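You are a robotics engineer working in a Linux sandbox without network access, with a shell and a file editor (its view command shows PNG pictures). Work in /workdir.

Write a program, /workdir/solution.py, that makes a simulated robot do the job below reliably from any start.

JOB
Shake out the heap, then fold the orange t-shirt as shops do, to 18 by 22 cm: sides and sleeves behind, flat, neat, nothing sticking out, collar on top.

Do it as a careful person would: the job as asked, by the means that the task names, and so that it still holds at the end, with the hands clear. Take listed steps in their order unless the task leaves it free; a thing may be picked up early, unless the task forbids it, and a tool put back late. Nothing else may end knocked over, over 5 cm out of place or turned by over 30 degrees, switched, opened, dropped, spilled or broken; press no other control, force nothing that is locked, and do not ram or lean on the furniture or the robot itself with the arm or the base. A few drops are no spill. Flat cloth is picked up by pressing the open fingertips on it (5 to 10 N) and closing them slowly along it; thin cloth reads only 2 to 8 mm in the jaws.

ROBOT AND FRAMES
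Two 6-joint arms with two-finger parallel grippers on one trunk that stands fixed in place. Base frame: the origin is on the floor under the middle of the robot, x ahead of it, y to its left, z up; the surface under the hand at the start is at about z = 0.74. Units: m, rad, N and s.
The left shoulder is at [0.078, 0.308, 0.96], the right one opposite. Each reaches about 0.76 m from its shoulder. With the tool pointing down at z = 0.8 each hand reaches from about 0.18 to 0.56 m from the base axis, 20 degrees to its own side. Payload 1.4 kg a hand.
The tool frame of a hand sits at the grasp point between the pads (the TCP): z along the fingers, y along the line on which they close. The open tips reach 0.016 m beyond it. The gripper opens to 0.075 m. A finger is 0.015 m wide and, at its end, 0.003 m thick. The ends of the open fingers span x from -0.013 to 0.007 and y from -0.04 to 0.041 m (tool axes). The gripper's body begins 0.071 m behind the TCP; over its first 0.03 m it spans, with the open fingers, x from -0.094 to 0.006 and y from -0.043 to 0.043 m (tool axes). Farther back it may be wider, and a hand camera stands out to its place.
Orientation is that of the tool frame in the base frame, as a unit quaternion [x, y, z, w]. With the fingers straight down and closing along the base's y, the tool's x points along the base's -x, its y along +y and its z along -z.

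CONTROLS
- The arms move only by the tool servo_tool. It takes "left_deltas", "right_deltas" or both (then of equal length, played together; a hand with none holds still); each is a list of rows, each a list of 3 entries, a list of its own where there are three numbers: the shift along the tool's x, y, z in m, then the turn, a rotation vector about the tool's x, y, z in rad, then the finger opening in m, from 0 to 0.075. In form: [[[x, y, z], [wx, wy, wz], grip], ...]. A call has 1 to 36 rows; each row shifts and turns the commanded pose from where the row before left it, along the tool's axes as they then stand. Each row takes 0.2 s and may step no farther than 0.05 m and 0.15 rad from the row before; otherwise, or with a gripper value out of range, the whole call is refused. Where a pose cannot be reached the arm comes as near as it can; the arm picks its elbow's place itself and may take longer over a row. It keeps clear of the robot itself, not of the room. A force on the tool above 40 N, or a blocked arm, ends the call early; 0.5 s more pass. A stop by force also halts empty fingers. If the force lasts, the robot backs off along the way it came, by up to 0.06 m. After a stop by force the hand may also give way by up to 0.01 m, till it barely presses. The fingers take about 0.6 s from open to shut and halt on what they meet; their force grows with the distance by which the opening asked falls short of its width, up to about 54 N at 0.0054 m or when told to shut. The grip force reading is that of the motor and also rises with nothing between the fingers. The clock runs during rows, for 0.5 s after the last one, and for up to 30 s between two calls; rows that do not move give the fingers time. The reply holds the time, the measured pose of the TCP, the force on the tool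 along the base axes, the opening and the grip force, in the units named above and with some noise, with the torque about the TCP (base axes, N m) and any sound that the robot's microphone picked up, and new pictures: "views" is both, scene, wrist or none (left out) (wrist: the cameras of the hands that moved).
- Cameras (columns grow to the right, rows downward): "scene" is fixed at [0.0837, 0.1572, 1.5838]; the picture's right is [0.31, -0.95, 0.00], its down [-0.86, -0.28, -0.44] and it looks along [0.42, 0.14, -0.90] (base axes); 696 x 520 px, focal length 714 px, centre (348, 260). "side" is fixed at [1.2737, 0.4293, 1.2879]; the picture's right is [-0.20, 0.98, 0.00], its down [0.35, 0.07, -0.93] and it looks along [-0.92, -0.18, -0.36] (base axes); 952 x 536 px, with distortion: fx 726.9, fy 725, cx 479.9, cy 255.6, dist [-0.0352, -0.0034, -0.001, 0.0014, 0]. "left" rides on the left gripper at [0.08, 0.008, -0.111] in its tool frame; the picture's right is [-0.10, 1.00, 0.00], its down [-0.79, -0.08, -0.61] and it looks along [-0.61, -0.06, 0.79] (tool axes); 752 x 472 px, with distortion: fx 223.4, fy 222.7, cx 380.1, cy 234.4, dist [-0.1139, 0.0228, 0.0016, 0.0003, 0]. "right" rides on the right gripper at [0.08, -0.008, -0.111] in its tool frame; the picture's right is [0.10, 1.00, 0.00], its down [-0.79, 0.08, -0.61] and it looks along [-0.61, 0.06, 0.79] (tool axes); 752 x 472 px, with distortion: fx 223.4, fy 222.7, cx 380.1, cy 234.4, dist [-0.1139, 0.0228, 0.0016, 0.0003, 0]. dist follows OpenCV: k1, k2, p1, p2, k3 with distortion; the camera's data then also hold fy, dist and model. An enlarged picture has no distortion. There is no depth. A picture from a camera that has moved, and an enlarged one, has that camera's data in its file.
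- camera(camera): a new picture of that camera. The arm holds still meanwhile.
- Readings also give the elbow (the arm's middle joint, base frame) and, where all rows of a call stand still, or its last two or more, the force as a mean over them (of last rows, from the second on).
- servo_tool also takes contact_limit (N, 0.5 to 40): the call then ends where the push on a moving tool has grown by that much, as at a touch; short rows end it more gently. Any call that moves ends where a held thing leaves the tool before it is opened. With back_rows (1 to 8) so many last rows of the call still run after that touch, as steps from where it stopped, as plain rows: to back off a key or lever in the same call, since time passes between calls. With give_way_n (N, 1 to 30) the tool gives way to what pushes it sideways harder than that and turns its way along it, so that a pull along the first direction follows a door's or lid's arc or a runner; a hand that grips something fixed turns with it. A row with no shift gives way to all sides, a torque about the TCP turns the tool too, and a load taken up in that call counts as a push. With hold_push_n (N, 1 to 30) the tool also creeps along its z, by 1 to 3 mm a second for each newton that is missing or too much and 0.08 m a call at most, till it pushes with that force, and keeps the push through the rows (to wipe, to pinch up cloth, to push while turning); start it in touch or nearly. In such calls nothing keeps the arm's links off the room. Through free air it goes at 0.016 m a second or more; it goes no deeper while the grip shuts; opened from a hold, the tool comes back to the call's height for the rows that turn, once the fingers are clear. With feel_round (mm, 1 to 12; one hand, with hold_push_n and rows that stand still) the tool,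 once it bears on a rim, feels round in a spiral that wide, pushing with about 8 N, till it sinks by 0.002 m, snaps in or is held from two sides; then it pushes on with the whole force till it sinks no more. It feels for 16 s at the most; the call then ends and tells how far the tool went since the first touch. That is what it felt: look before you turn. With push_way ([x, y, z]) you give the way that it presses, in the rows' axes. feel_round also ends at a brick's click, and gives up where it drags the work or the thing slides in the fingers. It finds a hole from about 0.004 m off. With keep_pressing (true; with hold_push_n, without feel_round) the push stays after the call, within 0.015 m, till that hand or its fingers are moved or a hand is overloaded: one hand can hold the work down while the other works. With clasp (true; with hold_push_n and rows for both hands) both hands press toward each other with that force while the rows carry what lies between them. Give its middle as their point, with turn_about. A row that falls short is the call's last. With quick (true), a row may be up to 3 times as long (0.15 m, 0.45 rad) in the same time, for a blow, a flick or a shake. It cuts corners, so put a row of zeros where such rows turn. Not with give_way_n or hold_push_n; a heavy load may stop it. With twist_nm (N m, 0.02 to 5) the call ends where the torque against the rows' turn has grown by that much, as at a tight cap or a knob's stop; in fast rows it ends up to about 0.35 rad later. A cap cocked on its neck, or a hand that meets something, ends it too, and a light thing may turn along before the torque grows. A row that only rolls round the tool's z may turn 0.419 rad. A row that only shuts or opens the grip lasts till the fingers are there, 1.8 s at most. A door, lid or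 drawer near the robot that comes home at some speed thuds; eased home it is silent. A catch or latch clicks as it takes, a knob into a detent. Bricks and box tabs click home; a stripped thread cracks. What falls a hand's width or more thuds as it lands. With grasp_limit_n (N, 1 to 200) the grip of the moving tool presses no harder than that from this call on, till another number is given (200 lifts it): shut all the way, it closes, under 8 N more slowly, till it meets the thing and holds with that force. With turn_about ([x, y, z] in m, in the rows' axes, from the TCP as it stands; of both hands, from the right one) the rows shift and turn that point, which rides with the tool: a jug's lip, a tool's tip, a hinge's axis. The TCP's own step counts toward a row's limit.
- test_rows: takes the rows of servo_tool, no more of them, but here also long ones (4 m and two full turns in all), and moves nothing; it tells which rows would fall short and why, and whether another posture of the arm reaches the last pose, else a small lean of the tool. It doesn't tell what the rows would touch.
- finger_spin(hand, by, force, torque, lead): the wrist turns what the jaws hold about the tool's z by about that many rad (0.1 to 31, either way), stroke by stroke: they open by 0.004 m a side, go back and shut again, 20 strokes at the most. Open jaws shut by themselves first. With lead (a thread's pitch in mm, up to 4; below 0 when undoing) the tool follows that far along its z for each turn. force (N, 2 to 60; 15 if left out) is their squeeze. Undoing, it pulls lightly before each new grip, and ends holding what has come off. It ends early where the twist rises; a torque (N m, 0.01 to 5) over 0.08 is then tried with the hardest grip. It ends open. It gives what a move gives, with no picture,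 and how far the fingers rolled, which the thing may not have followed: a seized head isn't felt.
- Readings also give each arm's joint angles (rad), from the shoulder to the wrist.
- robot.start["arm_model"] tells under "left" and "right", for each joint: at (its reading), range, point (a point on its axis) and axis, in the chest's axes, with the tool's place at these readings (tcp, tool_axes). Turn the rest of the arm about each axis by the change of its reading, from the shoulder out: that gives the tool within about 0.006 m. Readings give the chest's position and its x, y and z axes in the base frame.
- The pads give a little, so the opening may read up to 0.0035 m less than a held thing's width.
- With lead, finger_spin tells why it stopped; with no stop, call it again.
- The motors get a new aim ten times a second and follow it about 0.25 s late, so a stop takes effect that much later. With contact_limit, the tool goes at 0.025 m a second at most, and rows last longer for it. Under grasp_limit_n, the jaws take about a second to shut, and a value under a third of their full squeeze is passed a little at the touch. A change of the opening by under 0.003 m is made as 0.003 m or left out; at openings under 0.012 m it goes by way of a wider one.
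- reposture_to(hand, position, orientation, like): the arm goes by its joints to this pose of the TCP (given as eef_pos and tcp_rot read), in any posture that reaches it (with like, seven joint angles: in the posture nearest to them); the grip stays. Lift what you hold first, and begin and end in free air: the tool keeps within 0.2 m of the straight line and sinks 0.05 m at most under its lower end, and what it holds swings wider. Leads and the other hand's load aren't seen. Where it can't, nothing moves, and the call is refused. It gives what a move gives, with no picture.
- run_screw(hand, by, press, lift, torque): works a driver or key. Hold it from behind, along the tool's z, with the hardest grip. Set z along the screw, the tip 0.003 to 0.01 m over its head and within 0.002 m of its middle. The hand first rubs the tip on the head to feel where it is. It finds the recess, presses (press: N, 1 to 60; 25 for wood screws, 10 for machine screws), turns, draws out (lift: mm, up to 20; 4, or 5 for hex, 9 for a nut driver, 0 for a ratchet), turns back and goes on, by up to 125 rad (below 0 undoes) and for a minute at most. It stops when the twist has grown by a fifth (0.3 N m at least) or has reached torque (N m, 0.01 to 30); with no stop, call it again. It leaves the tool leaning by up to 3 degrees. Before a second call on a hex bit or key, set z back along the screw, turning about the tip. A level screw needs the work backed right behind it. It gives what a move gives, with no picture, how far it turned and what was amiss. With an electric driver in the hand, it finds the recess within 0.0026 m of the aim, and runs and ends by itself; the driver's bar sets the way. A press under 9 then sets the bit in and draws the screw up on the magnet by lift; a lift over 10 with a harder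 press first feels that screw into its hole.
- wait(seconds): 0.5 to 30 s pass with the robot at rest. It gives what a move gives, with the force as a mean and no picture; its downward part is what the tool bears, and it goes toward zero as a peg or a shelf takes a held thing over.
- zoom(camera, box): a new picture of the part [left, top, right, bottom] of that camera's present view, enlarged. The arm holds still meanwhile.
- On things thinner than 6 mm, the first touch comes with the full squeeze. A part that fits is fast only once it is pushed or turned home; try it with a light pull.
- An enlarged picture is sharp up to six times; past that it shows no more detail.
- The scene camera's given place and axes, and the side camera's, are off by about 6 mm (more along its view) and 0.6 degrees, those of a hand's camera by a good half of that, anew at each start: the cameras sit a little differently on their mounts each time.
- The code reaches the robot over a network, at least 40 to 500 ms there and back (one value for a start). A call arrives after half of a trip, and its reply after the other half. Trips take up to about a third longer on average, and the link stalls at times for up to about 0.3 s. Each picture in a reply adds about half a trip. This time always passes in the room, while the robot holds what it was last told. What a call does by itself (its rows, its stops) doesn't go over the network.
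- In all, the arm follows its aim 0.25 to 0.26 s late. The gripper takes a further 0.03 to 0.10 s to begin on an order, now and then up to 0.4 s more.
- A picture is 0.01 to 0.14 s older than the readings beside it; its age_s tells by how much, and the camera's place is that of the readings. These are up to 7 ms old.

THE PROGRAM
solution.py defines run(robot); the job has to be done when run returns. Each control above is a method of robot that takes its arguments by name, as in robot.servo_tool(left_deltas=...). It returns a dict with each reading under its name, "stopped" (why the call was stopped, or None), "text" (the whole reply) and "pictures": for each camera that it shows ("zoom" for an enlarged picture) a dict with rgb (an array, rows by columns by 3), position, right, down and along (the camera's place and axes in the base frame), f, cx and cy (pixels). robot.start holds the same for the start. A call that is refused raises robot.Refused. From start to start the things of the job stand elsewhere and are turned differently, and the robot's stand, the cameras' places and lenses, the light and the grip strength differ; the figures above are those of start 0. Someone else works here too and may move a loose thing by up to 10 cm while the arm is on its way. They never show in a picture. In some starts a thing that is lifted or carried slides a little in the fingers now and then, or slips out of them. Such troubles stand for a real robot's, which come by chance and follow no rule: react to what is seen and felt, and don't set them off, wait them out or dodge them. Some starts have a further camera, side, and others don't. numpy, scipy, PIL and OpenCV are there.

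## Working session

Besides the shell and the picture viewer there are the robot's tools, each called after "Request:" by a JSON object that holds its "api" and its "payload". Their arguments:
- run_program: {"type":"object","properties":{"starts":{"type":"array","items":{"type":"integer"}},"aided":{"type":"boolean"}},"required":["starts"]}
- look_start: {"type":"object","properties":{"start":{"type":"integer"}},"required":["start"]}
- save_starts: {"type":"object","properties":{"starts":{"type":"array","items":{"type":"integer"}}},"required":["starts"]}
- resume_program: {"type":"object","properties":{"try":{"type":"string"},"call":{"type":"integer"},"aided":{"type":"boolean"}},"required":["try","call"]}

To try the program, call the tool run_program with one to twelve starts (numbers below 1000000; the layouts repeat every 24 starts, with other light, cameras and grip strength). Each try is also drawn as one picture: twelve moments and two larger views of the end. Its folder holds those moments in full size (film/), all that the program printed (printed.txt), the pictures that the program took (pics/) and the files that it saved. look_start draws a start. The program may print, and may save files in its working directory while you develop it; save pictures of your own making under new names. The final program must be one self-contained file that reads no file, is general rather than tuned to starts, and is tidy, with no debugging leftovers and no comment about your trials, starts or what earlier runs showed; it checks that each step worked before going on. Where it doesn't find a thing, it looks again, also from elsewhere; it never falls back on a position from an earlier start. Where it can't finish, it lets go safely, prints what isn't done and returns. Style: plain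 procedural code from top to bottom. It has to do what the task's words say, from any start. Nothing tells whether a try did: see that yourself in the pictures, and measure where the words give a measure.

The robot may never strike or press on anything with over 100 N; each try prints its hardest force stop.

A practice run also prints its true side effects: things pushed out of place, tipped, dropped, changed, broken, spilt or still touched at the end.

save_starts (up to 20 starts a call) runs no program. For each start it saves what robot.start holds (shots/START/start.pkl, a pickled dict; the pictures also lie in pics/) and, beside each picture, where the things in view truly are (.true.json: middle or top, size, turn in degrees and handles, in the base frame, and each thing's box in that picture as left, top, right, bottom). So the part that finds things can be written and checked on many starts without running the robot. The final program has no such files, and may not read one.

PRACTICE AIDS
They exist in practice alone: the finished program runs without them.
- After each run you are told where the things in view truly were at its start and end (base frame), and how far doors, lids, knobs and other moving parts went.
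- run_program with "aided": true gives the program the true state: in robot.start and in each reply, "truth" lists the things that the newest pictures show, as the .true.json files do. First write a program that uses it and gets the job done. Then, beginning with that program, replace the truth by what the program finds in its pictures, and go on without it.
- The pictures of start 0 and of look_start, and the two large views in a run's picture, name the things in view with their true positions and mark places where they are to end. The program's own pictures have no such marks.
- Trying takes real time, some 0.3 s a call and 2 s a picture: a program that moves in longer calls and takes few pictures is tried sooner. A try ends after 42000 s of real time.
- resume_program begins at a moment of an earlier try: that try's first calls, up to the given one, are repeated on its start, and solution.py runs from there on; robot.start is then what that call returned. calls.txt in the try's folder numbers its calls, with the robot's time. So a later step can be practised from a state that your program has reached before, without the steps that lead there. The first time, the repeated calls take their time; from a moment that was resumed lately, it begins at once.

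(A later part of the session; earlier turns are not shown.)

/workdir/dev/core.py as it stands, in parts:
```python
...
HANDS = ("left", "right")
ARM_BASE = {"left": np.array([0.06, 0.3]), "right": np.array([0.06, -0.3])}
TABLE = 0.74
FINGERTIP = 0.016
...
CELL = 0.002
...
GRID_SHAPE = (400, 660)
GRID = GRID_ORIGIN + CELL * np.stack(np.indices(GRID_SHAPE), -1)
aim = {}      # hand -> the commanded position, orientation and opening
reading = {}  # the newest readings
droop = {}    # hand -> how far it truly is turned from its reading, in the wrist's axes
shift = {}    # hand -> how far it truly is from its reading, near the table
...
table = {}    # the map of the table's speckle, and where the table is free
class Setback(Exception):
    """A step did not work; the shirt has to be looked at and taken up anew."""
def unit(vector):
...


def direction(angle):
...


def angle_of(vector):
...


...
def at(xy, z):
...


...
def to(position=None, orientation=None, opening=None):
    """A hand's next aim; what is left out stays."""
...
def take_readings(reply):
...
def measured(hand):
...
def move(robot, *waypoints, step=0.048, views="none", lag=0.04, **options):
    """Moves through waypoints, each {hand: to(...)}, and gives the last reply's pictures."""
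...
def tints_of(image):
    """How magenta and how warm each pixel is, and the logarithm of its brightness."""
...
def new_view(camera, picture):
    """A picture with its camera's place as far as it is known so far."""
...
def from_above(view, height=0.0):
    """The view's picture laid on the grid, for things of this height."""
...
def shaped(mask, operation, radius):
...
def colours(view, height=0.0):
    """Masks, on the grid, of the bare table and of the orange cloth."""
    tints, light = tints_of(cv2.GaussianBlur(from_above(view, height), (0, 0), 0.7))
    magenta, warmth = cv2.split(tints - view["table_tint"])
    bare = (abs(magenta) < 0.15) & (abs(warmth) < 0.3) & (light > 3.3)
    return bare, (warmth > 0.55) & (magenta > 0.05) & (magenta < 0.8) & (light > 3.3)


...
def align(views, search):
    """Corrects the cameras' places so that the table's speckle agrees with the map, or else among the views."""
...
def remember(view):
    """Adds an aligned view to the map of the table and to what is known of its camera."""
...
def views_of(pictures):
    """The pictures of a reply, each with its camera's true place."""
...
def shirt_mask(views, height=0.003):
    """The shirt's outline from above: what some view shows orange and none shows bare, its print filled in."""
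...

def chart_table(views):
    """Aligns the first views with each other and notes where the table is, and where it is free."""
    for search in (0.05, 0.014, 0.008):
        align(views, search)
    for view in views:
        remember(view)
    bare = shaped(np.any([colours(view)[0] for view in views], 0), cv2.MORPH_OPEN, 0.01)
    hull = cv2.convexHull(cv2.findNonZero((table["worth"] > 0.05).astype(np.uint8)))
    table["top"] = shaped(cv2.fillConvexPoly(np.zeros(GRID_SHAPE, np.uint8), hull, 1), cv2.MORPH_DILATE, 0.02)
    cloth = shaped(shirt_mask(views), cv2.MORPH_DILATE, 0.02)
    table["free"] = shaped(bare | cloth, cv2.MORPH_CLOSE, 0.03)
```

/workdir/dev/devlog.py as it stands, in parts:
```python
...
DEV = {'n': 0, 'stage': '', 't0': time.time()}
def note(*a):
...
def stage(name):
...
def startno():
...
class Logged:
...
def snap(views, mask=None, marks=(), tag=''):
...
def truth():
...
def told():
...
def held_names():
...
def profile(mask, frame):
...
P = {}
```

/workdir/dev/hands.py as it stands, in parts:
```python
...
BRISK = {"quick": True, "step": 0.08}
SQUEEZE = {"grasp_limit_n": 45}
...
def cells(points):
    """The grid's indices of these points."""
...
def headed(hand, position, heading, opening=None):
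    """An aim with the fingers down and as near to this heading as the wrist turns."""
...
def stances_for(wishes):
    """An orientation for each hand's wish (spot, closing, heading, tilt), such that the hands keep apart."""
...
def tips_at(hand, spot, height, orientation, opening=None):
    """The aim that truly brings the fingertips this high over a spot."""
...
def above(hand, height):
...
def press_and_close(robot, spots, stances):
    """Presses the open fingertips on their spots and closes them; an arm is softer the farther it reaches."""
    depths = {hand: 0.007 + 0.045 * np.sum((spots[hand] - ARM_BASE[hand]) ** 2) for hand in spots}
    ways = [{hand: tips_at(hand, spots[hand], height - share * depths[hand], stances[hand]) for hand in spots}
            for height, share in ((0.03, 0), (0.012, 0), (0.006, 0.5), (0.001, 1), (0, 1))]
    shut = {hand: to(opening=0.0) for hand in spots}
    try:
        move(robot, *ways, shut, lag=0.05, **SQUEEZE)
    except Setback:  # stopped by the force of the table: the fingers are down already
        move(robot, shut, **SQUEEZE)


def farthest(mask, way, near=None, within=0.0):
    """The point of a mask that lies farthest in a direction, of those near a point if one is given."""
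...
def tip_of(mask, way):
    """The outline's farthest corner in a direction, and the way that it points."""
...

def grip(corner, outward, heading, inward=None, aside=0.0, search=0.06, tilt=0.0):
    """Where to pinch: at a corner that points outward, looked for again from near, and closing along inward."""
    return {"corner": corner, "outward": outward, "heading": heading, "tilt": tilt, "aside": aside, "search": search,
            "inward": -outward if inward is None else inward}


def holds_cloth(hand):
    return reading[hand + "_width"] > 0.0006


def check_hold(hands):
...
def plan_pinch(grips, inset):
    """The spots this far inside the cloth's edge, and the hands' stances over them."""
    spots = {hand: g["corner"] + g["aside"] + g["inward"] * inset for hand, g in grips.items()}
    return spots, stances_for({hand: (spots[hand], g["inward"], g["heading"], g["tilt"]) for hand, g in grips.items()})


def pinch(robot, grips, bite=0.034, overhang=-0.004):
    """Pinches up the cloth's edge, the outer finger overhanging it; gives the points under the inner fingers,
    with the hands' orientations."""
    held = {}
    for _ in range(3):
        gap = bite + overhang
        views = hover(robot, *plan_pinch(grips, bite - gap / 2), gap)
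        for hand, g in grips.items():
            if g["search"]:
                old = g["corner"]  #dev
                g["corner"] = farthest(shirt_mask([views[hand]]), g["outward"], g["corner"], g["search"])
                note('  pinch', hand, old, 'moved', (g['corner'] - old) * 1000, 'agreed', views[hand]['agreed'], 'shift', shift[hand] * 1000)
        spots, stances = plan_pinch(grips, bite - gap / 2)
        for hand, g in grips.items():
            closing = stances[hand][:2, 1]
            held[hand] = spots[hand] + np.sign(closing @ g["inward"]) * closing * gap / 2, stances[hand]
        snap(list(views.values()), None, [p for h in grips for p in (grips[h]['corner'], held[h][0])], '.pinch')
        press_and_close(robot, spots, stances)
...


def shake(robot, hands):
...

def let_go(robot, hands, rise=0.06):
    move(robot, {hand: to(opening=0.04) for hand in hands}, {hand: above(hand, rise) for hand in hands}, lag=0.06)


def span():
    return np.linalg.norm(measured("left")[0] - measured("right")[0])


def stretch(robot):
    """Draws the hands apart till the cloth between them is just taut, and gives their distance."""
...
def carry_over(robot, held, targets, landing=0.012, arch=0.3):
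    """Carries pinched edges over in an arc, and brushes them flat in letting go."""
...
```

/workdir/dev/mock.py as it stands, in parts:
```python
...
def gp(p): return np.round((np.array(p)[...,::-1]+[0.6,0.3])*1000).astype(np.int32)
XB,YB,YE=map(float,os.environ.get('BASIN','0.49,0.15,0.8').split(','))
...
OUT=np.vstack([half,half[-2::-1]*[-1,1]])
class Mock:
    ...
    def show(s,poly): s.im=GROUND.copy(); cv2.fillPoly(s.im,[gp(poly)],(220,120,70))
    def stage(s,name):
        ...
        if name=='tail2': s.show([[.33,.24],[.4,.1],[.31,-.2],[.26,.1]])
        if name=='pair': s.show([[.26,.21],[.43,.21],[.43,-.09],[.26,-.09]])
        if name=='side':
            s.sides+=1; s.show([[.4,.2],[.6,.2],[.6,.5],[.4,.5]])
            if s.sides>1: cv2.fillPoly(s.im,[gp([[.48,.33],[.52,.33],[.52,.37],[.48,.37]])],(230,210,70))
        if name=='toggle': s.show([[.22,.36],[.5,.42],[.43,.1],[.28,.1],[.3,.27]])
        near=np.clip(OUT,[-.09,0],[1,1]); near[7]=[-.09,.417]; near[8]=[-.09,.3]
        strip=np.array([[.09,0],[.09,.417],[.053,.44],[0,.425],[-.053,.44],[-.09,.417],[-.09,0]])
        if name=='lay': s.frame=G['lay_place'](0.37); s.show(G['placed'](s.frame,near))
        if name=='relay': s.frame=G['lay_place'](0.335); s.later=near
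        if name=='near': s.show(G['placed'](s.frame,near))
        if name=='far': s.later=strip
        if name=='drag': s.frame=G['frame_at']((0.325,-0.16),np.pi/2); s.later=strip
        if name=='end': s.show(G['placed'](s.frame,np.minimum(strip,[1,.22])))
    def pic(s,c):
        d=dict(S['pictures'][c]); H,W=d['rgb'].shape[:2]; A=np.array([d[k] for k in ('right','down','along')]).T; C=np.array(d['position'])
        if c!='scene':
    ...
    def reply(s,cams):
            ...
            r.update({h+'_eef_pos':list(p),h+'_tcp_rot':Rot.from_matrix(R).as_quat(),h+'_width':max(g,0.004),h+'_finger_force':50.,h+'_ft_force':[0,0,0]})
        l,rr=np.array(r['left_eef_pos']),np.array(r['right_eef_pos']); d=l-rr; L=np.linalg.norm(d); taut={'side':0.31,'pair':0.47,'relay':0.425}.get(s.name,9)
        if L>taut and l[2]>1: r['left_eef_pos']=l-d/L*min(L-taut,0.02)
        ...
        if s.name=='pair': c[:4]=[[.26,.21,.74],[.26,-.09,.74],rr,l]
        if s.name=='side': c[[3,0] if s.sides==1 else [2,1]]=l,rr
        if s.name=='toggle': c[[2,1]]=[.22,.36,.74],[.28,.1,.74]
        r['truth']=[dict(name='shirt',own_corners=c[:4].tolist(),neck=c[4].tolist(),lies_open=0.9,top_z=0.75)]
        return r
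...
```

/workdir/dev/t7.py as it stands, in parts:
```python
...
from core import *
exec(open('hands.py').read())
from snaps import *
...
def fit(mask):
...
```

View /workdir/view/a.png

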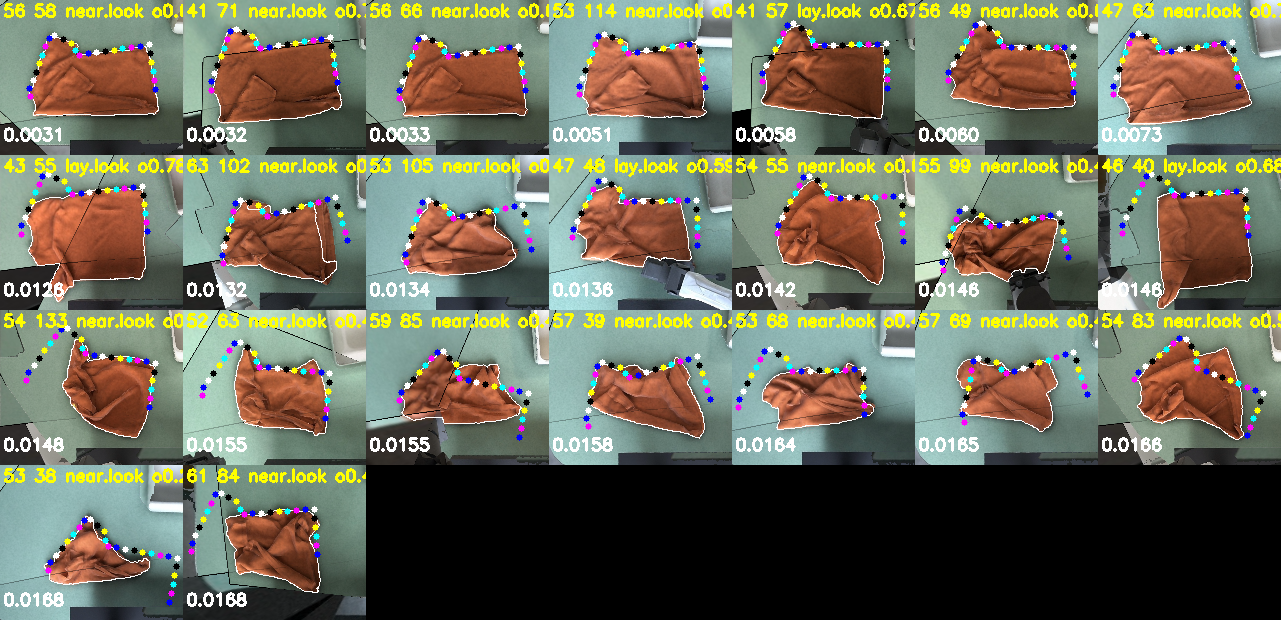

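```bash
cd /workdir/dev; cp job.py job14.py; cp hands.py hands14.py; cp core.py core14.py
python - <<'E'
import re
s=open('core.py').read()
s=s.replace("return bare, (warmth > 0.55) & (magenta > 0.05) & (magenta < 0.8) & (light > 3.3)","return bare, (warmth > 0.55) & (magenta > 0.05) & (magenta < np.minimum(0.82 * warmth, 0.85)) & (light > 3.3)")
a=s.index("def chart_table(views):")
s=s[:a]+'''def chart_table(views):
    """Aligns the first views with each other and notes where the table is."""
    for search in (0.05, 0.014, 0.008):
        align(views, search)
    for view in views:
        remember(view)
    hull = cv2.convexHull(cv2.findNonZero((table["worth"] > 0.05).astype(np.uint8)))
    table["top"] = shaped(cv2.fillConvexPoly(np.zeros(GRID_SHAPE, np.uint8), hull, 1), cv2.MORPH_DILATE, 0.02)


def chart_room(views, mask):
    """Notes where no other thing stands; the near part, which the arms hide, is taken from the first views only."""
    bare = shaped(np.any([colours(view)[0] for view in views], 0), cv2.MORPH_OPEN, 0.01)
    free = shaped(bare | shaped(mask, cv2.MORPH_DILATE, 0.02), cv2.MORPH_CLOSE, 0.03)
    table["free"] = np.where(GRID[..., 0] > 0.4, free, table.get("free", free))
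'''
open('core.py','w').write(s)

s=open('hands.py').read()
s=s.replace('''for height, share in ((0.03, 0), (0.012, 0), (0.006, 0.5), (0.001, 1), (0, 1))]''','''for height, share in ((0.033, 0), (0.018, 0), (0.008, 0), (0.005, 0.5), (0.001, 1), (0, 1))]''')
a=s.index("def grip("); b=s.index("def holds_cloth")
s=s[:a]+'''def corner_near(mask, point, outward):
    return farthest(mask, outward, point, 0.045)


def edge_near(mask, point, outward):
    """Where the line through a point leaves the outline."""
    ahead, aside = ((GRID[mask] - point) @ np.array([outward, outward[::-1] * (-1, 1)]).T).T
    ahead = ahead[(abs(aside) < 0.005) & (abs(ahead) < 0.045)]
    if len(ahead) < 10:
        raise Setback("no cloth is where it was expected")
    return point + outward * np.sort(ahead)[-3]


def grip(point, outward, heading, find=corner_near, inward=None, aside=0.0, tilt=0.0):
    """Where to pinch: beside a point of the outline that is looked for again from near, closing along inward."""
    return {"point": point, "outward": outward, "heading": heading, "find": find, "aside": aside, "tilt": tilt,
            "inward": -outward if inward is None else inward}


'''+s[b:]
s=s.replace('''g["corner"] + g["aside"]''','''g["point"] + g["aside"]''')
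a=s.index('''            if g["search"]:'''); b=s.index("        spots, stances = plan_pinch(grips, bite - gap / 2)")
s=s[:a]+'''            old = g["point"]  #dev
            g["point"] = g["find"](shirt_mask([views[hand]]), g["point"], g["outward"])
            note('  pinch', hand, old, 'moved', (g['point'] - old) * 1000, 'agreed', views[hand]['agreed'], 'shift', shift[hand] * 1000)
'''+s[b:]
s=s.replace("grips[h]['corner']","grips[h]['point']")
a=s.index("def let_go("); b=s.index("def span()")
s=s[:a]+'''def drawn_back(hand, height):
    """The hand's aim, drawn back along its fingers till it is at least this high."""
    position, orientation, _ = aim[hand]
    return to(position - orientation[:, 2] * max(height - position[2], 0) / max(-orientation[2, 2], 0.7))


def let_go(robot, hands):
    move(robot, {hand: to(opening=0.04) for hand in hands},
         {hand: drawn_back(hand, aim[hand][0][2] + 0.06) for hand in hands}, lag=0.06)


'''+s[b:]
open('hands.py','w').write(s)
E
cat > job.py <<'E'


# ---------------------------------------------------------------- finding the shirt
# A frame is the middle of the hem and the shirt's axes: u across it, away from the robot, and v toward the collar.

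HEM_CORNER, NECK_POINT, SLEEVE_TIP = np.array([0.157, 0]), np.array([0.053, 0.443]), np.array([0.245, 0.335])
FAR_SIDE = np.array([(0, 0), HEM_CORNER, (0.157, 0.262), (0.195, 0.255), SLEEVE_TIP, NECK_POINT, (0.01, 0.428)])
HEM_OUT, SHOULDER_OUT = np.array([0.71, -0.71]), np.array([0.49, 0.87])
NEAR = np.array([-1, 1])

OVERVIEW = {"left": headed("left", (0.3, 0.44, 1.15), 0.25, 0.0),
            "right": headed("right", (0.33, -0.08, 1.08), 2.0, 0.0)}
SIDE_VIEW = {"left": headed("left", (0.33, 0.45, 1.0), -1.0, 0.0),
             "right": headed("right", (0.3, -0.12, 0.98), 0.7, 0.0)}
MIDDLE_VIEW = {"left": headed("left", (0.33, 0.26, 0.98), -1.57, 0.0),
               "right": headed("right", (0.33, -0.15, 0.98), 1.57, 0.0)}
PARKED = headed("right", (0.28, -0.27, 1.0), 1.5)


def frame_at(origin, angle):
    return np.array(origin, float), np.array([direction(angle - np.pi / 2), direction(angle)])


def placed(frame, points):
    return frame[0] + np.asarray(points) @ frame[1]


def local(frame, points):
    return (points - frame[0]) @ frame[1].T


def survey(robot):
    """Charts the table from several places, and gives the shirt's outline."""
    take_readings(robot.start)
    for hand in HANDS:
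        aim[hand], droop[hand], shift[hand] = measured(hand) + (0.075,), np.zeros(3), np.zeros(3)
    views = [new_view(hand, robot.start["pictures"][hand]) for hand in HANDS]
    for poses, cameras in ((SIDE_VIEW, "wrist"), (OVERVIEW, "both")):
        views += [new_view(*shot) for shot in move(robot, poses, views=cameras).items()]
    chart_table(views)
    mask = shirt_mask(views)
    chart_room(views, mask)
    snap(views, mask); note('survey', [int(v['agreed']) for v in views], cast); pickle.dump(table, open('table.pkl', 'wb'))
    return mask


def look(robot, poses):
    """Brings hands to where they see well, and gives the shirt's outline and the views."""
    clear = {hand: drawn_back(hand, 0.88) for hand in poses}
    views = views_of(move(robot, clear, poses, poses, views="both", **BRISK))
    mask = shirt_mask(views)
    if poses is OVERVIEW:
        chart_room(views, mask)
    snap(views, mask, truth(), '.look'); note(DEV['stage'], 'look', [int(v.get('agreed', 0)) for v in views], 'area', mask.sum() * CELL ** 2, told())
    return mask, views


def find_shirt(robot):
    """The shirt's outline and the views of it, looked for from one place after another."""
    for poses in (OVERVIEW, MIDDLE_VIEW, SIDE_VIEW):
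        mask, views = look(robot, poses)
        if mask.sum() * CELL ** 2 > 0.015:
            return mask, views
    raise Setback("the shirt is not to be seen on the table")


def fit_far_side(mask):
    """The frame in which the far side of a flat shirt best fits the outline, and how far off it is on average."""
    rim = np.concatenate([np.linspace(a, b, int(np.linalg.norm(b - a) / 0.015), endpoint=False)
                          for a, b in zip(FAR_SIDE, FAR_SIDE[1:])])
    off = CELL * (distance_transform_edt(mask) + distance_transform_edt(~mask) - 0.5)
    shifts = 0.004 * (np.indices((41, 41)).reshape(2, -1).T - 20)
    fits = []
    for angle in np.arange(1.1, 2.1, 0.03):
        axes = frame_at((0, 0), angle)[1]
        origins = GRID[mask].mean(0) - np.array([0.03, 0.22]) @ axes + shifts
        misfits = np.minimum(off[cells(origins[:, None] + rim @ axes)], 0.03).mean(1)
        fits.append((frame_at(origins[misfits.argmin()], angle), misfits.min()))
    return min(fits, key=lambda fit: fit[1])


def shows_print(views, mask):
    """Whether the yellow or the blue of the print on the shirt's chest is to be seen."""
    inside = shaped(shaped(mask, cv2.MORPH_CLOSE, 0.04), cv2.MORPH_ERODE, 0.016)
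    counts = []
    for view in views:
        tints, light = tints_of(cv2.GaussianBlur(from_above(view, 0.01), (0, 0), 0.7))
        magenta, warmth = cv2.split(tints - view["table_tint"])
        lit = inside & (light > 3.6)
        yellow = shaped(lit & (warmth > 0.45) & (magenta < 0.15), cv2.MORPH_OPEN, 0.002)
        blue = shaped(lit & (warmth < 0.0) & (magenta > 0.4), cv2.MORPH_OPEN, 0.002)
        note('  print', view['camera'], yellow.sum(), blue.sum())
        counts.append(yellow.sum() + blue.sum())
    return max(counts) > 30


# ---------------------------------------------------------------- shaking out

def shake_heap(robot, mask):
    """Grabs the heap, shakes it and trails it over the table, so that a corner comes to lie on its left."""
    stage('heap')
    centre = GRID[mask].mean(0)
    move(robot, {"left": headed("left", at(centre, 0.93), 0, 0.075), "right": PARKED}, **BRISK)
    move(robot, {"left": to(at(centre, 0.8))}, {"left": to(opening=0.0)}, **SQUEEZE)
    note('heap', centre, reading['left_width'])
    move(robot, {"left": above("left", 0.2)}, {"left": headed("left", (0.33, 0.45, 1.22), 0.3)})
    shake(robot, ["left"])
    move(robot, {"left": to((0.33, 0.5, 1.1))}, {"left": headed("left", (0.32, 0.12, 0.8), -0.5)})
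    let_go(robot, ["left"])


def take_ends(robot, mask, way):
    """The left hand shakes the shirt by a corner and trails it over the table; the right takes the trailing end."""
    stage('tail1')
    pinch(robot, {"left": grip(*tip_of(mask, way), -0.3)})
    move(robot, {"left": above("left", 0.15), "right": PARKED}, {"left": headed("left", (0.34, 0.1, 1.34), -1.0)})
    shake(robot, ["left"])
    stage('tail2')
    move(robot, {"left": to((0.34, 0.03, 1.29))}, {"left": headed("left", (0.33, 0.47, 0.86), -1.0)})
    mask, _ = look(robot, {"right": headed("right", (0.33, -0.03, 0.98), 1.57)})
    check_hold(["left"])
    hand, points = aim["left"][0][:2], GRID[mask]
    end = points[np.argmax(np.linalg.norm(points - hand, axis=1))]
    pinch(robot, {"right": grip(*tip_of(mask, unit(end - hand)), 1.0)})


def pair(x, y, z, width):
    """Aims for both hands, side by side and facing each other."""
    return {"left": headed("left", (x, y + width / 2, z), -1.3), "right": headed("right", (x, y - width / 2, z), 1.3)}


def shake_spread(robot, poses):
    """Lifts the shirt between both hands, draws it taut and shakes it; gives the hands' distance."""
    move(robot, {hand: above(hand, 0.13) for hand in HANDS}, poses)
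    width = stretch(robot)
    shake(robot, HANDS)
    return width


def shoulder_grip(mask, sleeve):
    """The grip on the shoulder that lies to the left of a sleeve's tip."""
    offsets = GRID[mask] - sleeve
    ring = offsets[(abs(np.linalg.norm(offsets, axis=1) - 0.175) < 0.003) & (offsets[:, 1] > 0)]
    if not len(ring):
        raise Setback("no shoulder is where it was expected")
    seam = ring[ring[:, 0].argmin()]
    return grip(sleeve + seam, direction(angle_of(seam) + np.pi / 2), P['lhead'], edge_near)


def next_hold(mask, width, y):
    """Tells from the part that lies on the table how the shirt hangs; gives the hand that moves on, its next grip,
    and whether that is on the shoulder."""
    left, right = (farthest(mask, np.array([-1, side])) for side in (0.6, -0.6))
    note('pair', held_names(), width, left, right, 'len', np.linalg.norm(left - right), told())
    if width < 0.35:  # by neighbouring corners
        hand, way = "left", (-0.5, 1)
    elif np.linalg.norm(left - right) > 0.26 and max(left[0], right[0]) < 0.31:  # by both sleeves: the hem lies down
        hand, way = "right", (-1, -0.8)
    elif (left + right)[1] / 2 + (right - left)[0] > y:  # by the hem on the left and a sleeve: the other one lies down
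        hand, way = "left", (-1, 0.6)
    else:  # by a sleeve and the hem on the right
        return "left", shoulder_grip(mask, right), True
    corner = tip_of(mask & (GRID[..., 0] < 0.4), unit(np.array(way)))
    return hand, grip(*corner, -0.9 if hand == "left" else 0.9), False


def hold_lengthwise(robot):
    """Changes holds till the left hand has a shoulder and the right the hem's corner under it; gives their distance."""
    y, by_shoulder = 0.11, False
    for _ in range(6):
        stage('long' if by_shoulder else 'pair')
        width = shake_spread(robot, pair(0.32, y, 1.2, 0.32 if by_shoulder else np.clip(span(), 0.26, 0.44)))
        note('spread', by_shoulder, width)
        if by_shoulder and 0.35 < width < 0.47:
            return width
        ways = [pair(x, y, z, width) for x, z in ((0.26, 1.15), (0.27, 1.07), (0.46, 0.87))]
        views = views_of(move(robot, *ways, views="both"))
        check_hold(HANDS)
        snap(views, shirt_mask(views), truth(), '.look')
        hand, new_grip, by_shoulder = next_hold(shirt_mask(views), width, y)
        note('  ->', hand, new_grip['point'], by_shoulder)
        let_go(robot, [hand])
        pinch(robot, {hand: new_grip}, 0.03, 0.006 if by_shoulder else -0.002)
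    raise Setback("the shirt doesn't come to hang by a shoulder and the hem")


def lay_place(x, reached):
    """The frame, with the hem's middle this far out, in which the open shirt has room, the left hand reaches its far
    sleeve and the right hand this point of it."""
    room = CELL * (distance_transform_edt(table["free"]) - distance_transform_edt(~table["free"]))
    rim = [HEM_CORNER, (0.1, 0), (0.157, 0.06), (0.2, 0.13), (0.26, 0.2), SLEEVE_TIP, NECK_POINT, NEAR * NECK_POINT]

    def cost(frame):
        hem, sleeve = placed(frame, [reached, SLEEVE_TIP])
        faults = np.r_[0.03 - room[cells(placed(frame, rim))], 3 * (np.linalg.norm(hem - ARM_BASE["right"]) - 0.58),
                       3 * (np.linalg.norm(sleeve - ARM_BASE["left"]) - 0.59)]
        return np.sum(np.maximum(faults, 0)) + 0.1 * abs(frame[0][1] - 0.16) + 0.1 * abs(frame[1][1, 0])

    frame = min((frame_at((x, y), angle) for y in np.arange(0.1, 0.3, 0.01) for angle in np.arange(1.48, 1.7, 0.03)),
                key=cost)
    note('place', frame[0], np.degrees(angle_of(frame[1][1])), cost(frame))
    return frame


def lay(robot, frame, holds, headings):
    """Lays the hanging shirt down toward the robot, far sleeve first; holds are the points of it that the hands have."""
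    width, ways = np.linalg.norm(holds["left"] - holds["right"]), []
    nearest = {"left": 0.22, "right": 0.228 if headings["right"] > 1 else 0.26}
    for line in np.linspace(SLEEVE_TIP[0] + 0.025, holds["right"][0], 9):
        spots = {}
        for hand, limit in (("left", 0.45), ("right", 0.26)):
            hanging = max(line - holds[hand][0], 0)
            spot = placed(frame, holds[hand] + (min(1.08 * hanging, limit), 0))
            spots[hand] = np.array([max(spot[0], nearest[hand]), spot[1], TABLE + FINGERTIP + 0.01 + hanging])
        reach = spots["right"][:2] - ARM_BASE["right"]
        spots["right"][:2] = ARM_BASE["right"] + unit(reach) * min(np.linalg.norm(reach), 0.71)
        apart = spots["left"] - spots["right"]
        spots["left"] = spots["right"] + unit(apart) * min(np.linalg.norm(apart), width)
        ways.append({hand: headed(hand, spots[hand], headings[hand]) for hand in HANDS})
    move(robot, ways[0], *ways, step=0.04)
    note('laid', width, [(h, measured(h)[0], reading[h + '_width']) for h in HANDS])
    check_hold(HANDS)
    let_go(robot, HANDS)


def spread_out(robot, mask, way):
    """Shakes the shirt out by a shoulder and the hem, and lays it open."""
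    take_ends(robot, mask, way)
    width = hold_lengthwise(robot) - 0.006
    stage('lay')
    holds = {"left": np.array([-0.09, 0.015 + np.sqrt(width ** 2 - 0.045 ** 2)]), "right": np.array([-0.135, 0.015])}
    lay(robot, lay_place(0.305, (CREASE, 0)), holds, {"left": -0.6, "right": 1.35})


# ---------------------------------------------------------------- folding

HALF_WIDTH = 0.09
CREASE = 0.082  # the u at which the cloth is creased; a fold bulges out beyond it
SHOULDER = np.array([HALF_WIDTH, 0.42])


def corner_of(mask, frame, expected, outward, within=0.07):
    return farthest(mask, outward @ frame[1], placed(frame, expected), within)


def turn_over(robot, mask, frame, last):
    """Lifts the shirt by the line of its far crease, shakes it and lays it down on its other face. The side beyond
    the crease comes to lie on top."""
    stage('turn')
    across, along = frame[1]
    neck = corner_of(mask, frame, NECK_POINT, np.array([0.1, 1]), 0.045)
    hem = placed(frame, (local(frame, corner_of(mask, frame, HEM_CORNER, HEM_OUT))[0] * 0.5 + CREASE - HEM_CORNER[0] / 2, 0))
    outward = SHOULDER_OUT @ frame[1]
    shoulder = edge_near(mask, neck + (CREASE - NECK_POINT[0]) * (across - 0.56 * along), outward)
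    grips = {"left": grip(shoulder, outward, -0.5, edge_near, aside=0.004 * across),
             "right": grip(edge_near(mask, hem, -along), -along, 0.0, edge_near)}
    headings = {"left": -0.3, "right": P['twist']}
    if P['along']: grips['left'] = grip(shoulder, outward, 1.4, edge_near, -across, 0.01 * across - 0.014 * along); headings['left'] = 1.45  #dev
    pinch(robot, grips, 0.028, 0.009)
    poses = {"left": headed("left", (0.39, 0.15 + span(), 1.16), headings["left"]),
             "right": headed("right", (0.39, 0.15, 1.16), headings["right"])}
    width = shake_spread(robot, poses) - 0.006
    frame = lay_place(0.328 if P['twist'] > 1 else 0.345, (-CREASE, 0)) if last else lay_place(0.305, (CREASE, 0))
    lay(robot, frame, {"left": np.array([-CREASE, 0.015 + width]), "right": np.array([-CREASE, 0.015])}, headings)


def edge_at(mask, frame, side, level):
    """The outline's near (side -1) or far (side 1) edge at this v."""
    points = local(frame, GRID[mask])
    across = points[abs(points[:, 1] - level) < 0.015, 0]
    if len(across) < 30:
        raise Setback("the shirt doesn't lie as it should")
    return placed(frame, (side * np.percentile(side * across, 99), level))


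def frame_by_fold(mask, frame):
    """The frame in which the near fold and the hem lie where they should."""
    low, high = (edge_at(mask, frame, -1, level) for level in (0.07, 0.35))
    frame = frame_at(low, angle_of(high - low))
    points = local(frame, GRID[mask])
    bottom = np.percentile(points[abs(points[:, 0] - HALF_WIDTH) < 0.05, 1], 0.5)
    return placed(frame, (HALF_WIDTH, bottom)), frame[1]


def lay_face_down(robot):
    """Turns the open shirt over till it lies flat on its face, its near side folded in; gives its outline and frame."""
    for turns in range(5):
        stage('flat')
        mask, views = find_shirt(robot)
        frame, misfit = fit_far_side(mask)
        face_up = shows_print(views, mask)
        note('fit', misfit, frame[0], round(np.degrees(angle_of(frame[1][1]))), 'face_up', face_up, 'true', true_face_up()); profile(mask, frame)
        if misfit > 0.0135:
            break
        if turns and not face_up and misfit < 0.011:
            return mask, frame_by_fold(mask, frame)
        turn_over(robot, mask, frame, face_up)
    raise Setback("the shirt doesn't come to lie flat")


def fold_far_side(robot, mask, frame):
    """Takes the far side over by its sleeve."""
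    stage('far')
    across, along = frame[1]
    tip = corner_of(mask, frame, SLEEVE_TIP, np.array([1, 0.15]))
    grips = {"left": grip(tip, unit(across + 0.15 * along), 1.0, inward=-across, aside=-0.004 * along)}
    held = pinch(robot, grips, 0.03, 0.006)
    u, v = local(frame, held["left"][0])
    carry_over(robot, held, {"left": placed(frame, (2 * CREASE - u, v - P['shorten']))})


def strip_frame(mask, frame):
    """The frame of the shirt with both sides folded in, and its length."""
    levels = local(frame, GRID[mask])[:, 1]
    low, high = ((edge_at(mask, frame, -1, level) + edge_at(mask, frame, 1, level)) / 2
                 for level in (levels.min() + 0.07, levels.max() - 0.08))
    frame = frame_at(low, angle_of(high - low))
    points = local(frame, GRID[mask])
    bottom, top = np.percentile(points[abs(points[:, 0]) < 0.07, 1], [0.8, 99.9])
    profile(mask, (placed(frame, (0, bottom)), frame[1])); note('strip', placed(frame, (0, bottom)), round(np.degrees(angle_of(frame[1][1]))), top - bottom)
    return (placed(frame, (0, bottom)), frame[1]), top - bottom


def pinch_both_sides(robot, mask, frame, corner, outward, aside):
    """Pinches the strip's two corners at one end through all layers; the hands lean away from each other."""
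    grips = {}
    for hand, side, heading in (("left", 1, -1.3), ("right", -1, 1.3)):
        point = corner_of(mask, frame, corner * (side, 1), outward * (side, 1), 0.1)
        grips[hand] = grip(point, outward * (side, 1) @ frame[1], heading, inward=-side * frame[1][0],
                           aside=aside * frame[1][1], tilt=0.55)
    return pinch(robot, grips, 0.028, 0.009)


def draw_to_middle(robot, mask, frame):
    """Draws the strip by its hem to where both hands reach its shoulders."""
    stage('drag')
    held = pinch_both_sides(robot, mask, frame, np.array([HALF_WIDTH, 0]), HEM_OUT, 0.014)
    taken = GRID[~table["free"] & (abs(GRID[..., 0] - 0.325) < 0.09) & (GRID[..., 1] < 0), 1]
    goal = frame_at((0.325, np.clip(taken.max(initial=-1) + 0.01, -0.16, -0.125)), np.pi / 2)
    note('goal', goal[0])
    spots = {hand: local(frame, held[hand][0]) * (1.12, 1) for hand in HANDS}
    arrivals = stances_for({hand: (placed(goal, spots[hand]), goal[1][0], heading, 0.55)
                            for hand, heading in zip(HANDS, (-1.3, 1.3))})
    move(robot, {hand: tips_at(hand, placed(frame, spots[hand] - (0, 0.025)), 0.014, held[hand][1]) for hand in HANDS},
         *({hand: tips_at(hand, placed(goal, spots[hand] - (0, on)), height, arrivals[hand]) for hand in HANDS}
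           for on, height in ((-0.005, 0.016), (0, 0.01))), step=0.035)
    check_hold(HANDS)
    let_go(robot, HANDS)
    return goal


def fold_in_half(robot, mask, frame, length):
    """Takes both shoulders over to the hem, so that the chest and the collar come to lie on top."""
    stage('half')
    held = pinch_both_sides(robot, mask, frame, SHOULDER, np.array([0.85, 0.53]), -P['aside'])
    targets = {hand: placed(frame, local(frame, held[hand][0]) * (1, -1) + (0.01 * side, length))
               for hand, side in (("left", 1), ("right", -1))}
    carry_over(robot, held, targets, P['landing'], P['arch'])


def fold(robot):
    """Folds the shirt that lies open."""
    mask, frame = lay_face_down(robot)
    fold_far_side(robot, mask, frame)
    mask, _ = look(robot, {"left": OVERVIEW["left"]})
    frame = draw_to_middle(robot, mask, strip_frame(mask, frame)[0])
    mask, _ = look(robot, MIDDLE_VIEW)
    fold_in_half(robot, mask, *strip_frame(mask, frame))
    stage('end')
    mask, views = look(robot, MIDDLE_VIEW)
    size = np.array(cv2.minAreaRect(np.argwhere(mask).astype(np.float32))[1]) * CELL; note('END', size, mask.sum() * CELL ** 2 / size.prod(), shows_print(views, mask), told())


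def withdraw(robot):
    """Lets go, and takes one hand after the other up and out of the way, as far as each will go."""
    for hand in HANDS:
        try:
            let_go(robot, [hand])
            move(robot, {hand: drawn_back(hand, 0.92)}, {hand: SIDE_VIEW[hand][:2] + (0.04,)})
        except Setback:
            note('WITHDRAW failed', hand)
            continue


def run(robot):
    robot = Logged(robot); n = startno()  #dev
    P.update(twist=(1.25, 0.25)[n % 2], along=n // 2 % 2, lhead=(-1.3, 1.4)[n // 4 % 2], shorten=(0.0, 0.012)[n // 3 % 2], aside=(0.012, 0.005)[n // 6 % 2], landing=(0.03, 0.05)[n // 3 % 2], arch=(0.17, 0.28)[n // 2 % 2]); note(P)  #dev
    stage('survey')
    mask = survey(robot)
    for attempt in range(6):
        try:
            if attempt == 0:
                shake_heap(robot, mask)
            spread_out(robot, find_shirt(robot)[0], direction(np.pi / 2 - 0.6 * (attempt % 3 == 2)))
            fold(robot)
            return
        except Cap: return  #dev
        except Setback as setback:
            note('SETBACK', setback); stage('setback')
            if time.time() - DEV['t0'] > 7000: return  #dev
            withdraw(robot)
E
cat >> devlog.py <<'E'
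def true_face_up():
    c = truth(); return float(np.sign(np.cross(c[1] - c[0], c[4] - c[0])[2]))
E
python - <<'E'
s=open('/workdir/dev/mock.py').read()
a=s.index("        if name=='pair'"); b=s.index("    def pic(s,c):")
s=s[:a]+'''        if name=='pair':
            s.sides+=1
            s.show([[.26,.26],[.43,.26],[.43,-.04],[.26,-.04]] if s.sides==1 else [[.44,.3],[.36,.22],[.30,.01],[.38,-.01],[.44,-.1]])
        near=np.clip(OUT,[-.09,0],[1,1]); near[7]=[-.09,.417]; near[8]=[-.09,.3]
        strip=np.array([[.09,0],[.09,.417],[.053,.44],[0,.425],[-.053,.44],[-.09,.417],[-.09,0]])
        if name=='lay': s.turns=0
        if name=='turn': s.turns+=1
        if name=='flat':
            s.frame=G['lay_place'](0.305,(0.082,0)) if s.turns<2 else G['lay_place'](0.328 if G['P']['twist']>1 else 0.345,(-0.082,0))
            s.show(G['placed'](s.frame,near))
            if s.turns==1: cv2.fillPoly(s.im,[gp(G['placed'](s.frame,[[-.03,.2],[.03,.2],[.03,.23],[-.03,.23]]))],(230,210,70))
        if name=='far': s.later=strip
        if name=='drag': s.frame=G['frame_at']((0.325,-0.125 if YB>0.2 else -0.16),np.pi/2); s.later=strip
        if name=='end': s.show(G['placed'](s.frame,np.minimum(strip,[1,.22])))
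'''+s[b:]
s=s.replace("taut={'side':0.31,'pair':0.47,'relay':0.425}","taut={'long':0.395,'pair':0.47,'turn':0.405}")
a=s.index("        if s.name=='side': c[["); b=s.index("        r['truth']=")
s=s[:a]+s[b:]
open('/workdir/dev/mock.py','w').write(s)
E
cat core.py hands.py job.py devlog.py > ../solution.py; python mock.py 64 67; cat /tmp/000_start64/log.txt | cut -c1-200
```

```text
CLOSE drag 134.0 0.041
CLOSE drag 138.4 0.038
CLOSE drag 138.4 0.029
CLOSE drag 138.4 0.029
CLOSE drag 138.4 0.028
CLOSE drag 138.4 0.028
CLOSE drag 138.4 0.028
CLOSE drag 138.4 0.028
CLOSE drag 138.4 0.028
CLOSE drag 138.4 0.028
CLOSE drag 138.4 0.028
CLOSE drag 138.4 0.029
CLOSE drag 138.4 0.029
CLOSE drag 141.5 0.029
CLOSE drag 141.5 0.028
CLOSE drag 141.5 0.025
CLOSE half 144.9 0.02
CLOSE half 144.9 0.033
CLOSE half 149.5 0.039
CLOSE half 149.5 0.031
CLOSE half 149.5 0.024
CLOSE half 149.5 0.018
CLOSE half 149.5 0.019
CLOSE half 149.5 0.02
CLOSE half 149.5 0.021
CLOSE half 149.5 0.022
CLOSE half 149.5 0.023
CLOSE half 149.5 0.024
CLOSE half 149.5 0.025
CLOSE half 149.5 0.026
CLOSE half 149.5 0.027
CLOSE half 149.5 0.028
CLOSE half 149.5 0.029
CLOSE half 149.5 0.03
CLOSE half 149.5 0.03
CLOSE half 153.6 0.03
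CLOSE half 153.6 0.031
CLOSE half 153.6 0.032
CLOSE end 154.9 0.032
CLOSE end 154.9 0.005
64 time 157.2
CLOSE drag 133.0 0.043
CLOSE drag 137.4 0.036
CLOSE drag 137.4 0.027
CLOSE drag 137.4 0.027
CLOSE drag 137.4 0.027
CLOSE drag 137.4 0.027
CLOSE drag 137.4 0.026
CLOSE drag 137.4 0.026
CLOSE drag 137.4 0.026
CLOSE drag 137.4 0.026
CLOSE drag 137.4 0.026
CLOSE drag 137.4 0.027
CLOSE drag 137.4 0.027
CLOSE drag 140.5 0.027
CLOSE drag 140.5 0.026
CLOSE drag 140.5 0.023
CLOSE half 143.9 0.02
CLOSE half 143.9 0.033
CLOSE half 148.5 0.039
CLOSE half 148.5 0.031
CLOSE half 148.5 0.023
CLOSE half 148.5 0.017
CLOSE half 148.5 0.018
CLOSE half 148.5 0.019
CLOSE half 148.5 0.02
CLOSE half 148.5 0.022
CLOSE half 148.5 0.023
CLOSE half 148.5 0.024
CLOSE half 148.5 0.025
CLOSE half 148.5 0.026
CLOSE half 148.5 0.027
CLOSE half 148.5 0.027
CLOSE half 148.5 0.028
CLOSE half 148.5 0.029
CLOSE half 148.5 0.03
CLOSE half 148.5 0.03
CLOSE half 152.8 0.03
CLOSE half 152.8 0.031
CLOSE half 152.8 0.032
CLOSE end 154.1 0.036
CLOSE end 154.1 0.014
67 time 156.40000000000003
[0 t0] {'twist': 1.25, 'along': 0, 'lhead': -1.3, 'shorten': 0.012, 'aside': 0.012, 'landing': 0.05, 'arch': 0.17}
[2 t5.0] survey [643, 567, 578, 548, 522, 579, 617] {'left': array([-0.31 , -0.111], dtype=float32), 'right': array([-0.311, -0.111], dtype=float32), 'scene': array([-0.311, -0.111], dtype=float32)}
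[4 t8.0] heap [0.378 0.357] 0.004
[9 t19.5] heap look [106, 102, 0] area 0.0248 open 0.9 top 0.75 [0. 0. 0. 0. 0. 0. 0. 0. 0. 0. 0. 0. 0. 0. 0.]
[10 t21.6]   pinch left [0.33  0.344] moved [-1.2  0.8] agreed 87.0 shift [-0.024  0.015 -0.003]
[11 t23.7]   closed left bite 0.034 -0.004 head 0 tilt 0.04 off 0 lag [-0.  0.  0.] 0 w 0.004 50.0
[15 t35.1] tail2 look [91, 0] area 0.0312 open 0.9 top 0.75 [0. 0. 0. 0. 0. 0. 0. 0. 0. 0. 0. 0. 0. 0. 0.]
[16 t37.2]   pinch right [ 0.311 -0.19 ] moved [-1.6  0. ] agreed 72.0 shift [-0.038  0.002  0.024]
[17 t39.3]   closed right bite 0.034 -0.004 head -2 tilt 0.04 off 0 lag [0. 0. 0.] 0 w 0.004 50.0
[18 t42.8]   stretch 0.44 0.44
[19 t43.7]   stretch 0.472 0.47
[20 t44.6]   stretch 0.504 0.484
[21 t46.1] spread False 0.484
[22 t49.0] pair [(3, 0.0), (2, 0.0)] 0.484 [0.263 0.253] [ 0.263 -0.033] len 0.2864 open 0.9 top 0.75 [ 0.26   0.21   0.74   0.26  -0.09   0.74   0.46  -0.132  0.87   0.46   0.352  0.87   0.     0.   
[22 t49.0]   -> right [ 0.264 -0.034] False
[24 t52.2]   pinch right [ 0.264 -0.034] moved [ 0. -4.] agreed 119.0 shift [0.026 0.006 0.038]
[25 t54.3]   closed right bite 0.03 -0.002 head 135 tilt 0.04 off 0 lag [0. 0. 0.] 0 w 0.004 50.0
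[26 t57.4]   stretch 0.44 0.44
[27 t58.3]   stretch 0.472 0.47
[28 t59.2]   stretch 0.504 0.484
[29 t60.7] spread False 0.484
[30 t63.6] pair [(3, 0.0), (2, 0.0)] 0.484 [0.363 0.218] [0.306 0.015] len 0.2107 open 0.9 top 0.75 [ 0.26   0.21   0.74   0.26  -0.09   0.74   0.46  -0.132  0.87   0.46   0.352  0.87   0.     0.     
[30 t63.6]   -> left [0.352 0.182] True
[32 t66.8]   pinch left [0.352 0.182] moved [-2.373  0.66 ] agreed 70.0 shift [-0.019  0.056 -0.023]
[33 t68.9]   closed left bite 0.03 0.006 head -106 tilt 0.04 off 0 lag [0. 0. 0.] 0 w 0.004 50.0
[34 t71.8]   stretch 0.32 0.32
[35 t72.7]   stretch 0.352 0.352
[36 t73.6]   stretch 0.384 0.384
[37 t74.5]   stretch 0.416 0.396
[38 t76.0] spread True 0.396
[38 t76.0] place [0.305 0.16 ] 89.9544 0.0001
[39 t82.1] laid 0.39 [('left', array([0.22 , 0.562, 0.766]), 0.004), ('right', array([0.228, 0.175, 0.766]), 0.004)]
[40 t83.4] place [0.305 0.16 ] 89.9544 0.0001
[41 t85.5] flat look [86, 84, 0] area 0.1077 open 0.9 top 0.75 [0. 0. 0. 0. 0. 0. 0. 0. 0. 0. 0. 0. 0. 0. 0.]
[41 t85.5]   print left 0 0
[41 t85.5]   print right 0 0
[41 t85.5]   print scene 0 0
[41 t85.5] fit 0.0029 [0.298 0.156] 91 face_up False true 0.0
[41 t85.5]   profile [0.004 0.435] [-0.082 -0.081 -0.08  -0.082 -0.079 -0.081 -0.078  0.156  0.157  0.158  0.158  0.201  0.243  0.156]
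[42 t87.8]   pinch left [0.388 0.579] moved [0.55  0.999] agreed 91.0 shift [-0.045 -0.032  0.015]
[42 t87.8]   pinch right [0.379 0.162] moved [ 0.018 -2.   ] agreed 57.0 shift [-0.07   0.08   0.032]
[43 t89.9]   closed left bite 0.028 0.009 head -29 tilt 0.04 off 3 lag [-0.  0.  0.] 0 w 0.004 50.0
[43 t89.9]   closed right bite 0.028 0.009 head 1 tilt 0.52 off 0 lag [ 0. -0.  0.] 0 w 0.004 50.0
[44 t93.2]   stretch 0.4026 0.4026
[45 t94.1]   stretch 0.4346 0.4146
[46 t95.6] place [0.305 0.16 ] 89.9544 0.0001
[47 t100.9] laid 0.4086 [('left', array([0.223, 0.584, 0.766]), 0.004), ('right', array([0.228, 0.175, 0.766]), 0.004)]
[48 t102.2] place [0.305 0.16 ] 89.9544 0.0001
[49 t104.3] flat look [86, 84, 0] area 0.1077 open 0.9 top 0.75 [0. 0. 0. 0. 0. 0. 0. 0. 0. 0. 0. 0. 0. 0. 0.]
[49 t104.3]   print left 191 0
[49 t104.3]   print right 542 0
[49 t104.3]   print scene 531 0
[49 t104.3] fit 0.0029 [0.298 0.156] 91 face_up True true 0.0
[49 t104.3]   profile [0.004 0.435] [-0.082 -0.081 -0.08  -0.082 -0.079 -0.081 -0.078  0.156  0.157  0.158  0.158  0.201  0.243  0.156]
[50 t106.6]   pinch left [0.388 0.579] moved [0.55  0.999] agreed 91.0 shift [-0.051 -0.028  0.006]
[50 t106.6]   pinch right [0.379 0.162] moved [ 0.018 -2.   ] agreed 57.0 shift [-0.07   0.08   0.035]
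[51 t108.7]   closed left bite 0.028 0.009 head -29 tilt 0.04 off 3 lag [-0.  0.  0.] 0 w 0.004 50.0
[51 t108.7]   closed right bite 0.028 0.009 head 1 tilt 0.52 off 0 lag [ 0. -0.  0.] 0 w 0.004 50.0
[52 t112.0]   stretch 0.4026 0.4026
[53 t112.9]   stretch 0.4346 0.4146
[54 t114.4] place [0.328 0.17 ] 89.9544 0.0011
[55 t119.7] laid 0.4086 [('left', array([0.246, 0.594, 0.766]), 0.004), ('right', array([0.246, 0.185, 0.766]), 0.004)]
[56 t121.0] place [0.328 0.17 ] 89.9544 0.0011
[57 t123.1] flat look [120, 85, 0] area 0.1075 open 0.9 top 0.75 [0. 0. 0. 0. 0. 0. 0. 0. 0. 0. 0. 0. 0. 0. 0.]
[57 t123.1]   print left 0 0
[57 t123.1]   print right 0 0
[57 t123.1]   print scene 0 0
[57 t123.1] fit 0.0027 [0.32  0.166] 91 face_up False true 0.0
[57 t123.1]   profile [0.004 0.435] [-0.082 -0.082 -0.081 -0.081 -0.08  -0.079 -0.079  0.156  0.156  0.157  0.157  0.201  0.243  0.155]
[58 t125.4]   pinch left [0.563 0.49 ] moved [2. 0.] agreed 79.0 shift [-0.057 -0.025 -0.021]
[59 t127.5]   closed left bite 0.03 0.006 head 90 tilt 0.28 off 0 lag [-0. -0.  0.] 0 w 0.004 50.0
[60 t130.8]   over [('left', array([0.289, 0.469, 0.767]), array([-0., -0.,  0.]), 0.004)]
[62 t134.0] far look [98, 0] area 0.0775 open 0.9 top 0.75 [0. 0. 0. 0. 0. 0. 0. 0. 0. 0. 0. 0. 0. 0. 0.]
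[62 t134.0]   profile [-0.002  0.432] [-0.089 -0.089 -0.089 -0.089 -0.089 -0.089 -0.089  0.089  0.089  0.089  0.089  0.089  0.089  0.089]
[62 t134.0] strip [0.327 0.172] 90 0.4336
[63 t136.3]   pinch left [0.413 0.172] moved [3.2 3.2] agreed 87.0 shift [0.001 0.097 0.   ]
[63 t136.3]   pinch right [0.24  0.172] moved [ 0. -2.] agreed 58.0 shift [-0.017  0.011 -0.011]
[64 t138.4]   closed left bite 0.028 0.009 head -90 tilt 0.52 off 0 lag [-0. -0.  0.] 0 w 0.004 50.0
[64 t138.4]   closed right bite 0.028 0.009 head 90 tilt 0.52 off 0 lag [ 0. -0.  0.] 0 w 0.004 50.0
[64 t138.4] goal [ 0.325 -0.16 ]
[67 t144.9] drag look [104, 93, 0] area 0.0768 open 0.9 top 0.75 [0. 0. 0. 0. 0. 0. 0. 0. 0. 0. 0. 0. 0. 0. 0.]
[67 t144.9]   profile [-0.002  0.426] [-0.089 -0.089 -0.089 -0.089 -0.089 -0.089 -0.089  0.089  0.089  0.089  0.089  0.089  0.089  0.089]
[67 t144.9] strip [ 0.325 -0.154] 90 0.428
[68 t147.4]   pinch left [0.413 0.253] moved [0. 6.] agreed 56.0 shift [-0.015  0.064 -0.005]
[68 t147.4]   pinch right [0.237 0.253] moved [ 0.8 -0.4] agreed 99.0 shift [-0.008 -0.004 -0.014]
[69 t149.5]   closed left bite 0.028 0.009 head -90 tilt 0.52 off 0 lag [-0. -0.  0.] 0 w 0.004 50.0
[69 t149.5]   closed right bite 0.028 0.009 head 90 tilt 0.52 off 0 lag [ 0. -0.  0.] 0 w 0.004 50.0
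[70 t153.6]   over [('left', array([ 0.395, -0.119,  0.804]), array([-0., -0.,  0.]), 0.004), ('right', array([ 0.256, -0.129,  0.804]), array([-0., -0.,  0.]), 0.004)]
[72 t157.2] end look [90, 83, 0] area 0.039 open 0.9 top 0.75 [0. 0. 0. 0. 0. 0. 0. 0. 0. 0. 0. 0. 0. 0. 0.]
[72 t157.2]   print left 0 0
[72 t157.2]   print right 0 0
[72 t157.2]   print scene 0 0
[72 t157.2] END [0.18  0.218] 0.9944 False open 0.9 top 0.75 [0. 0. 0. 0. 0. 0. 0. 0. 0. 0. 0. 0. 0. 0. 0.]
```

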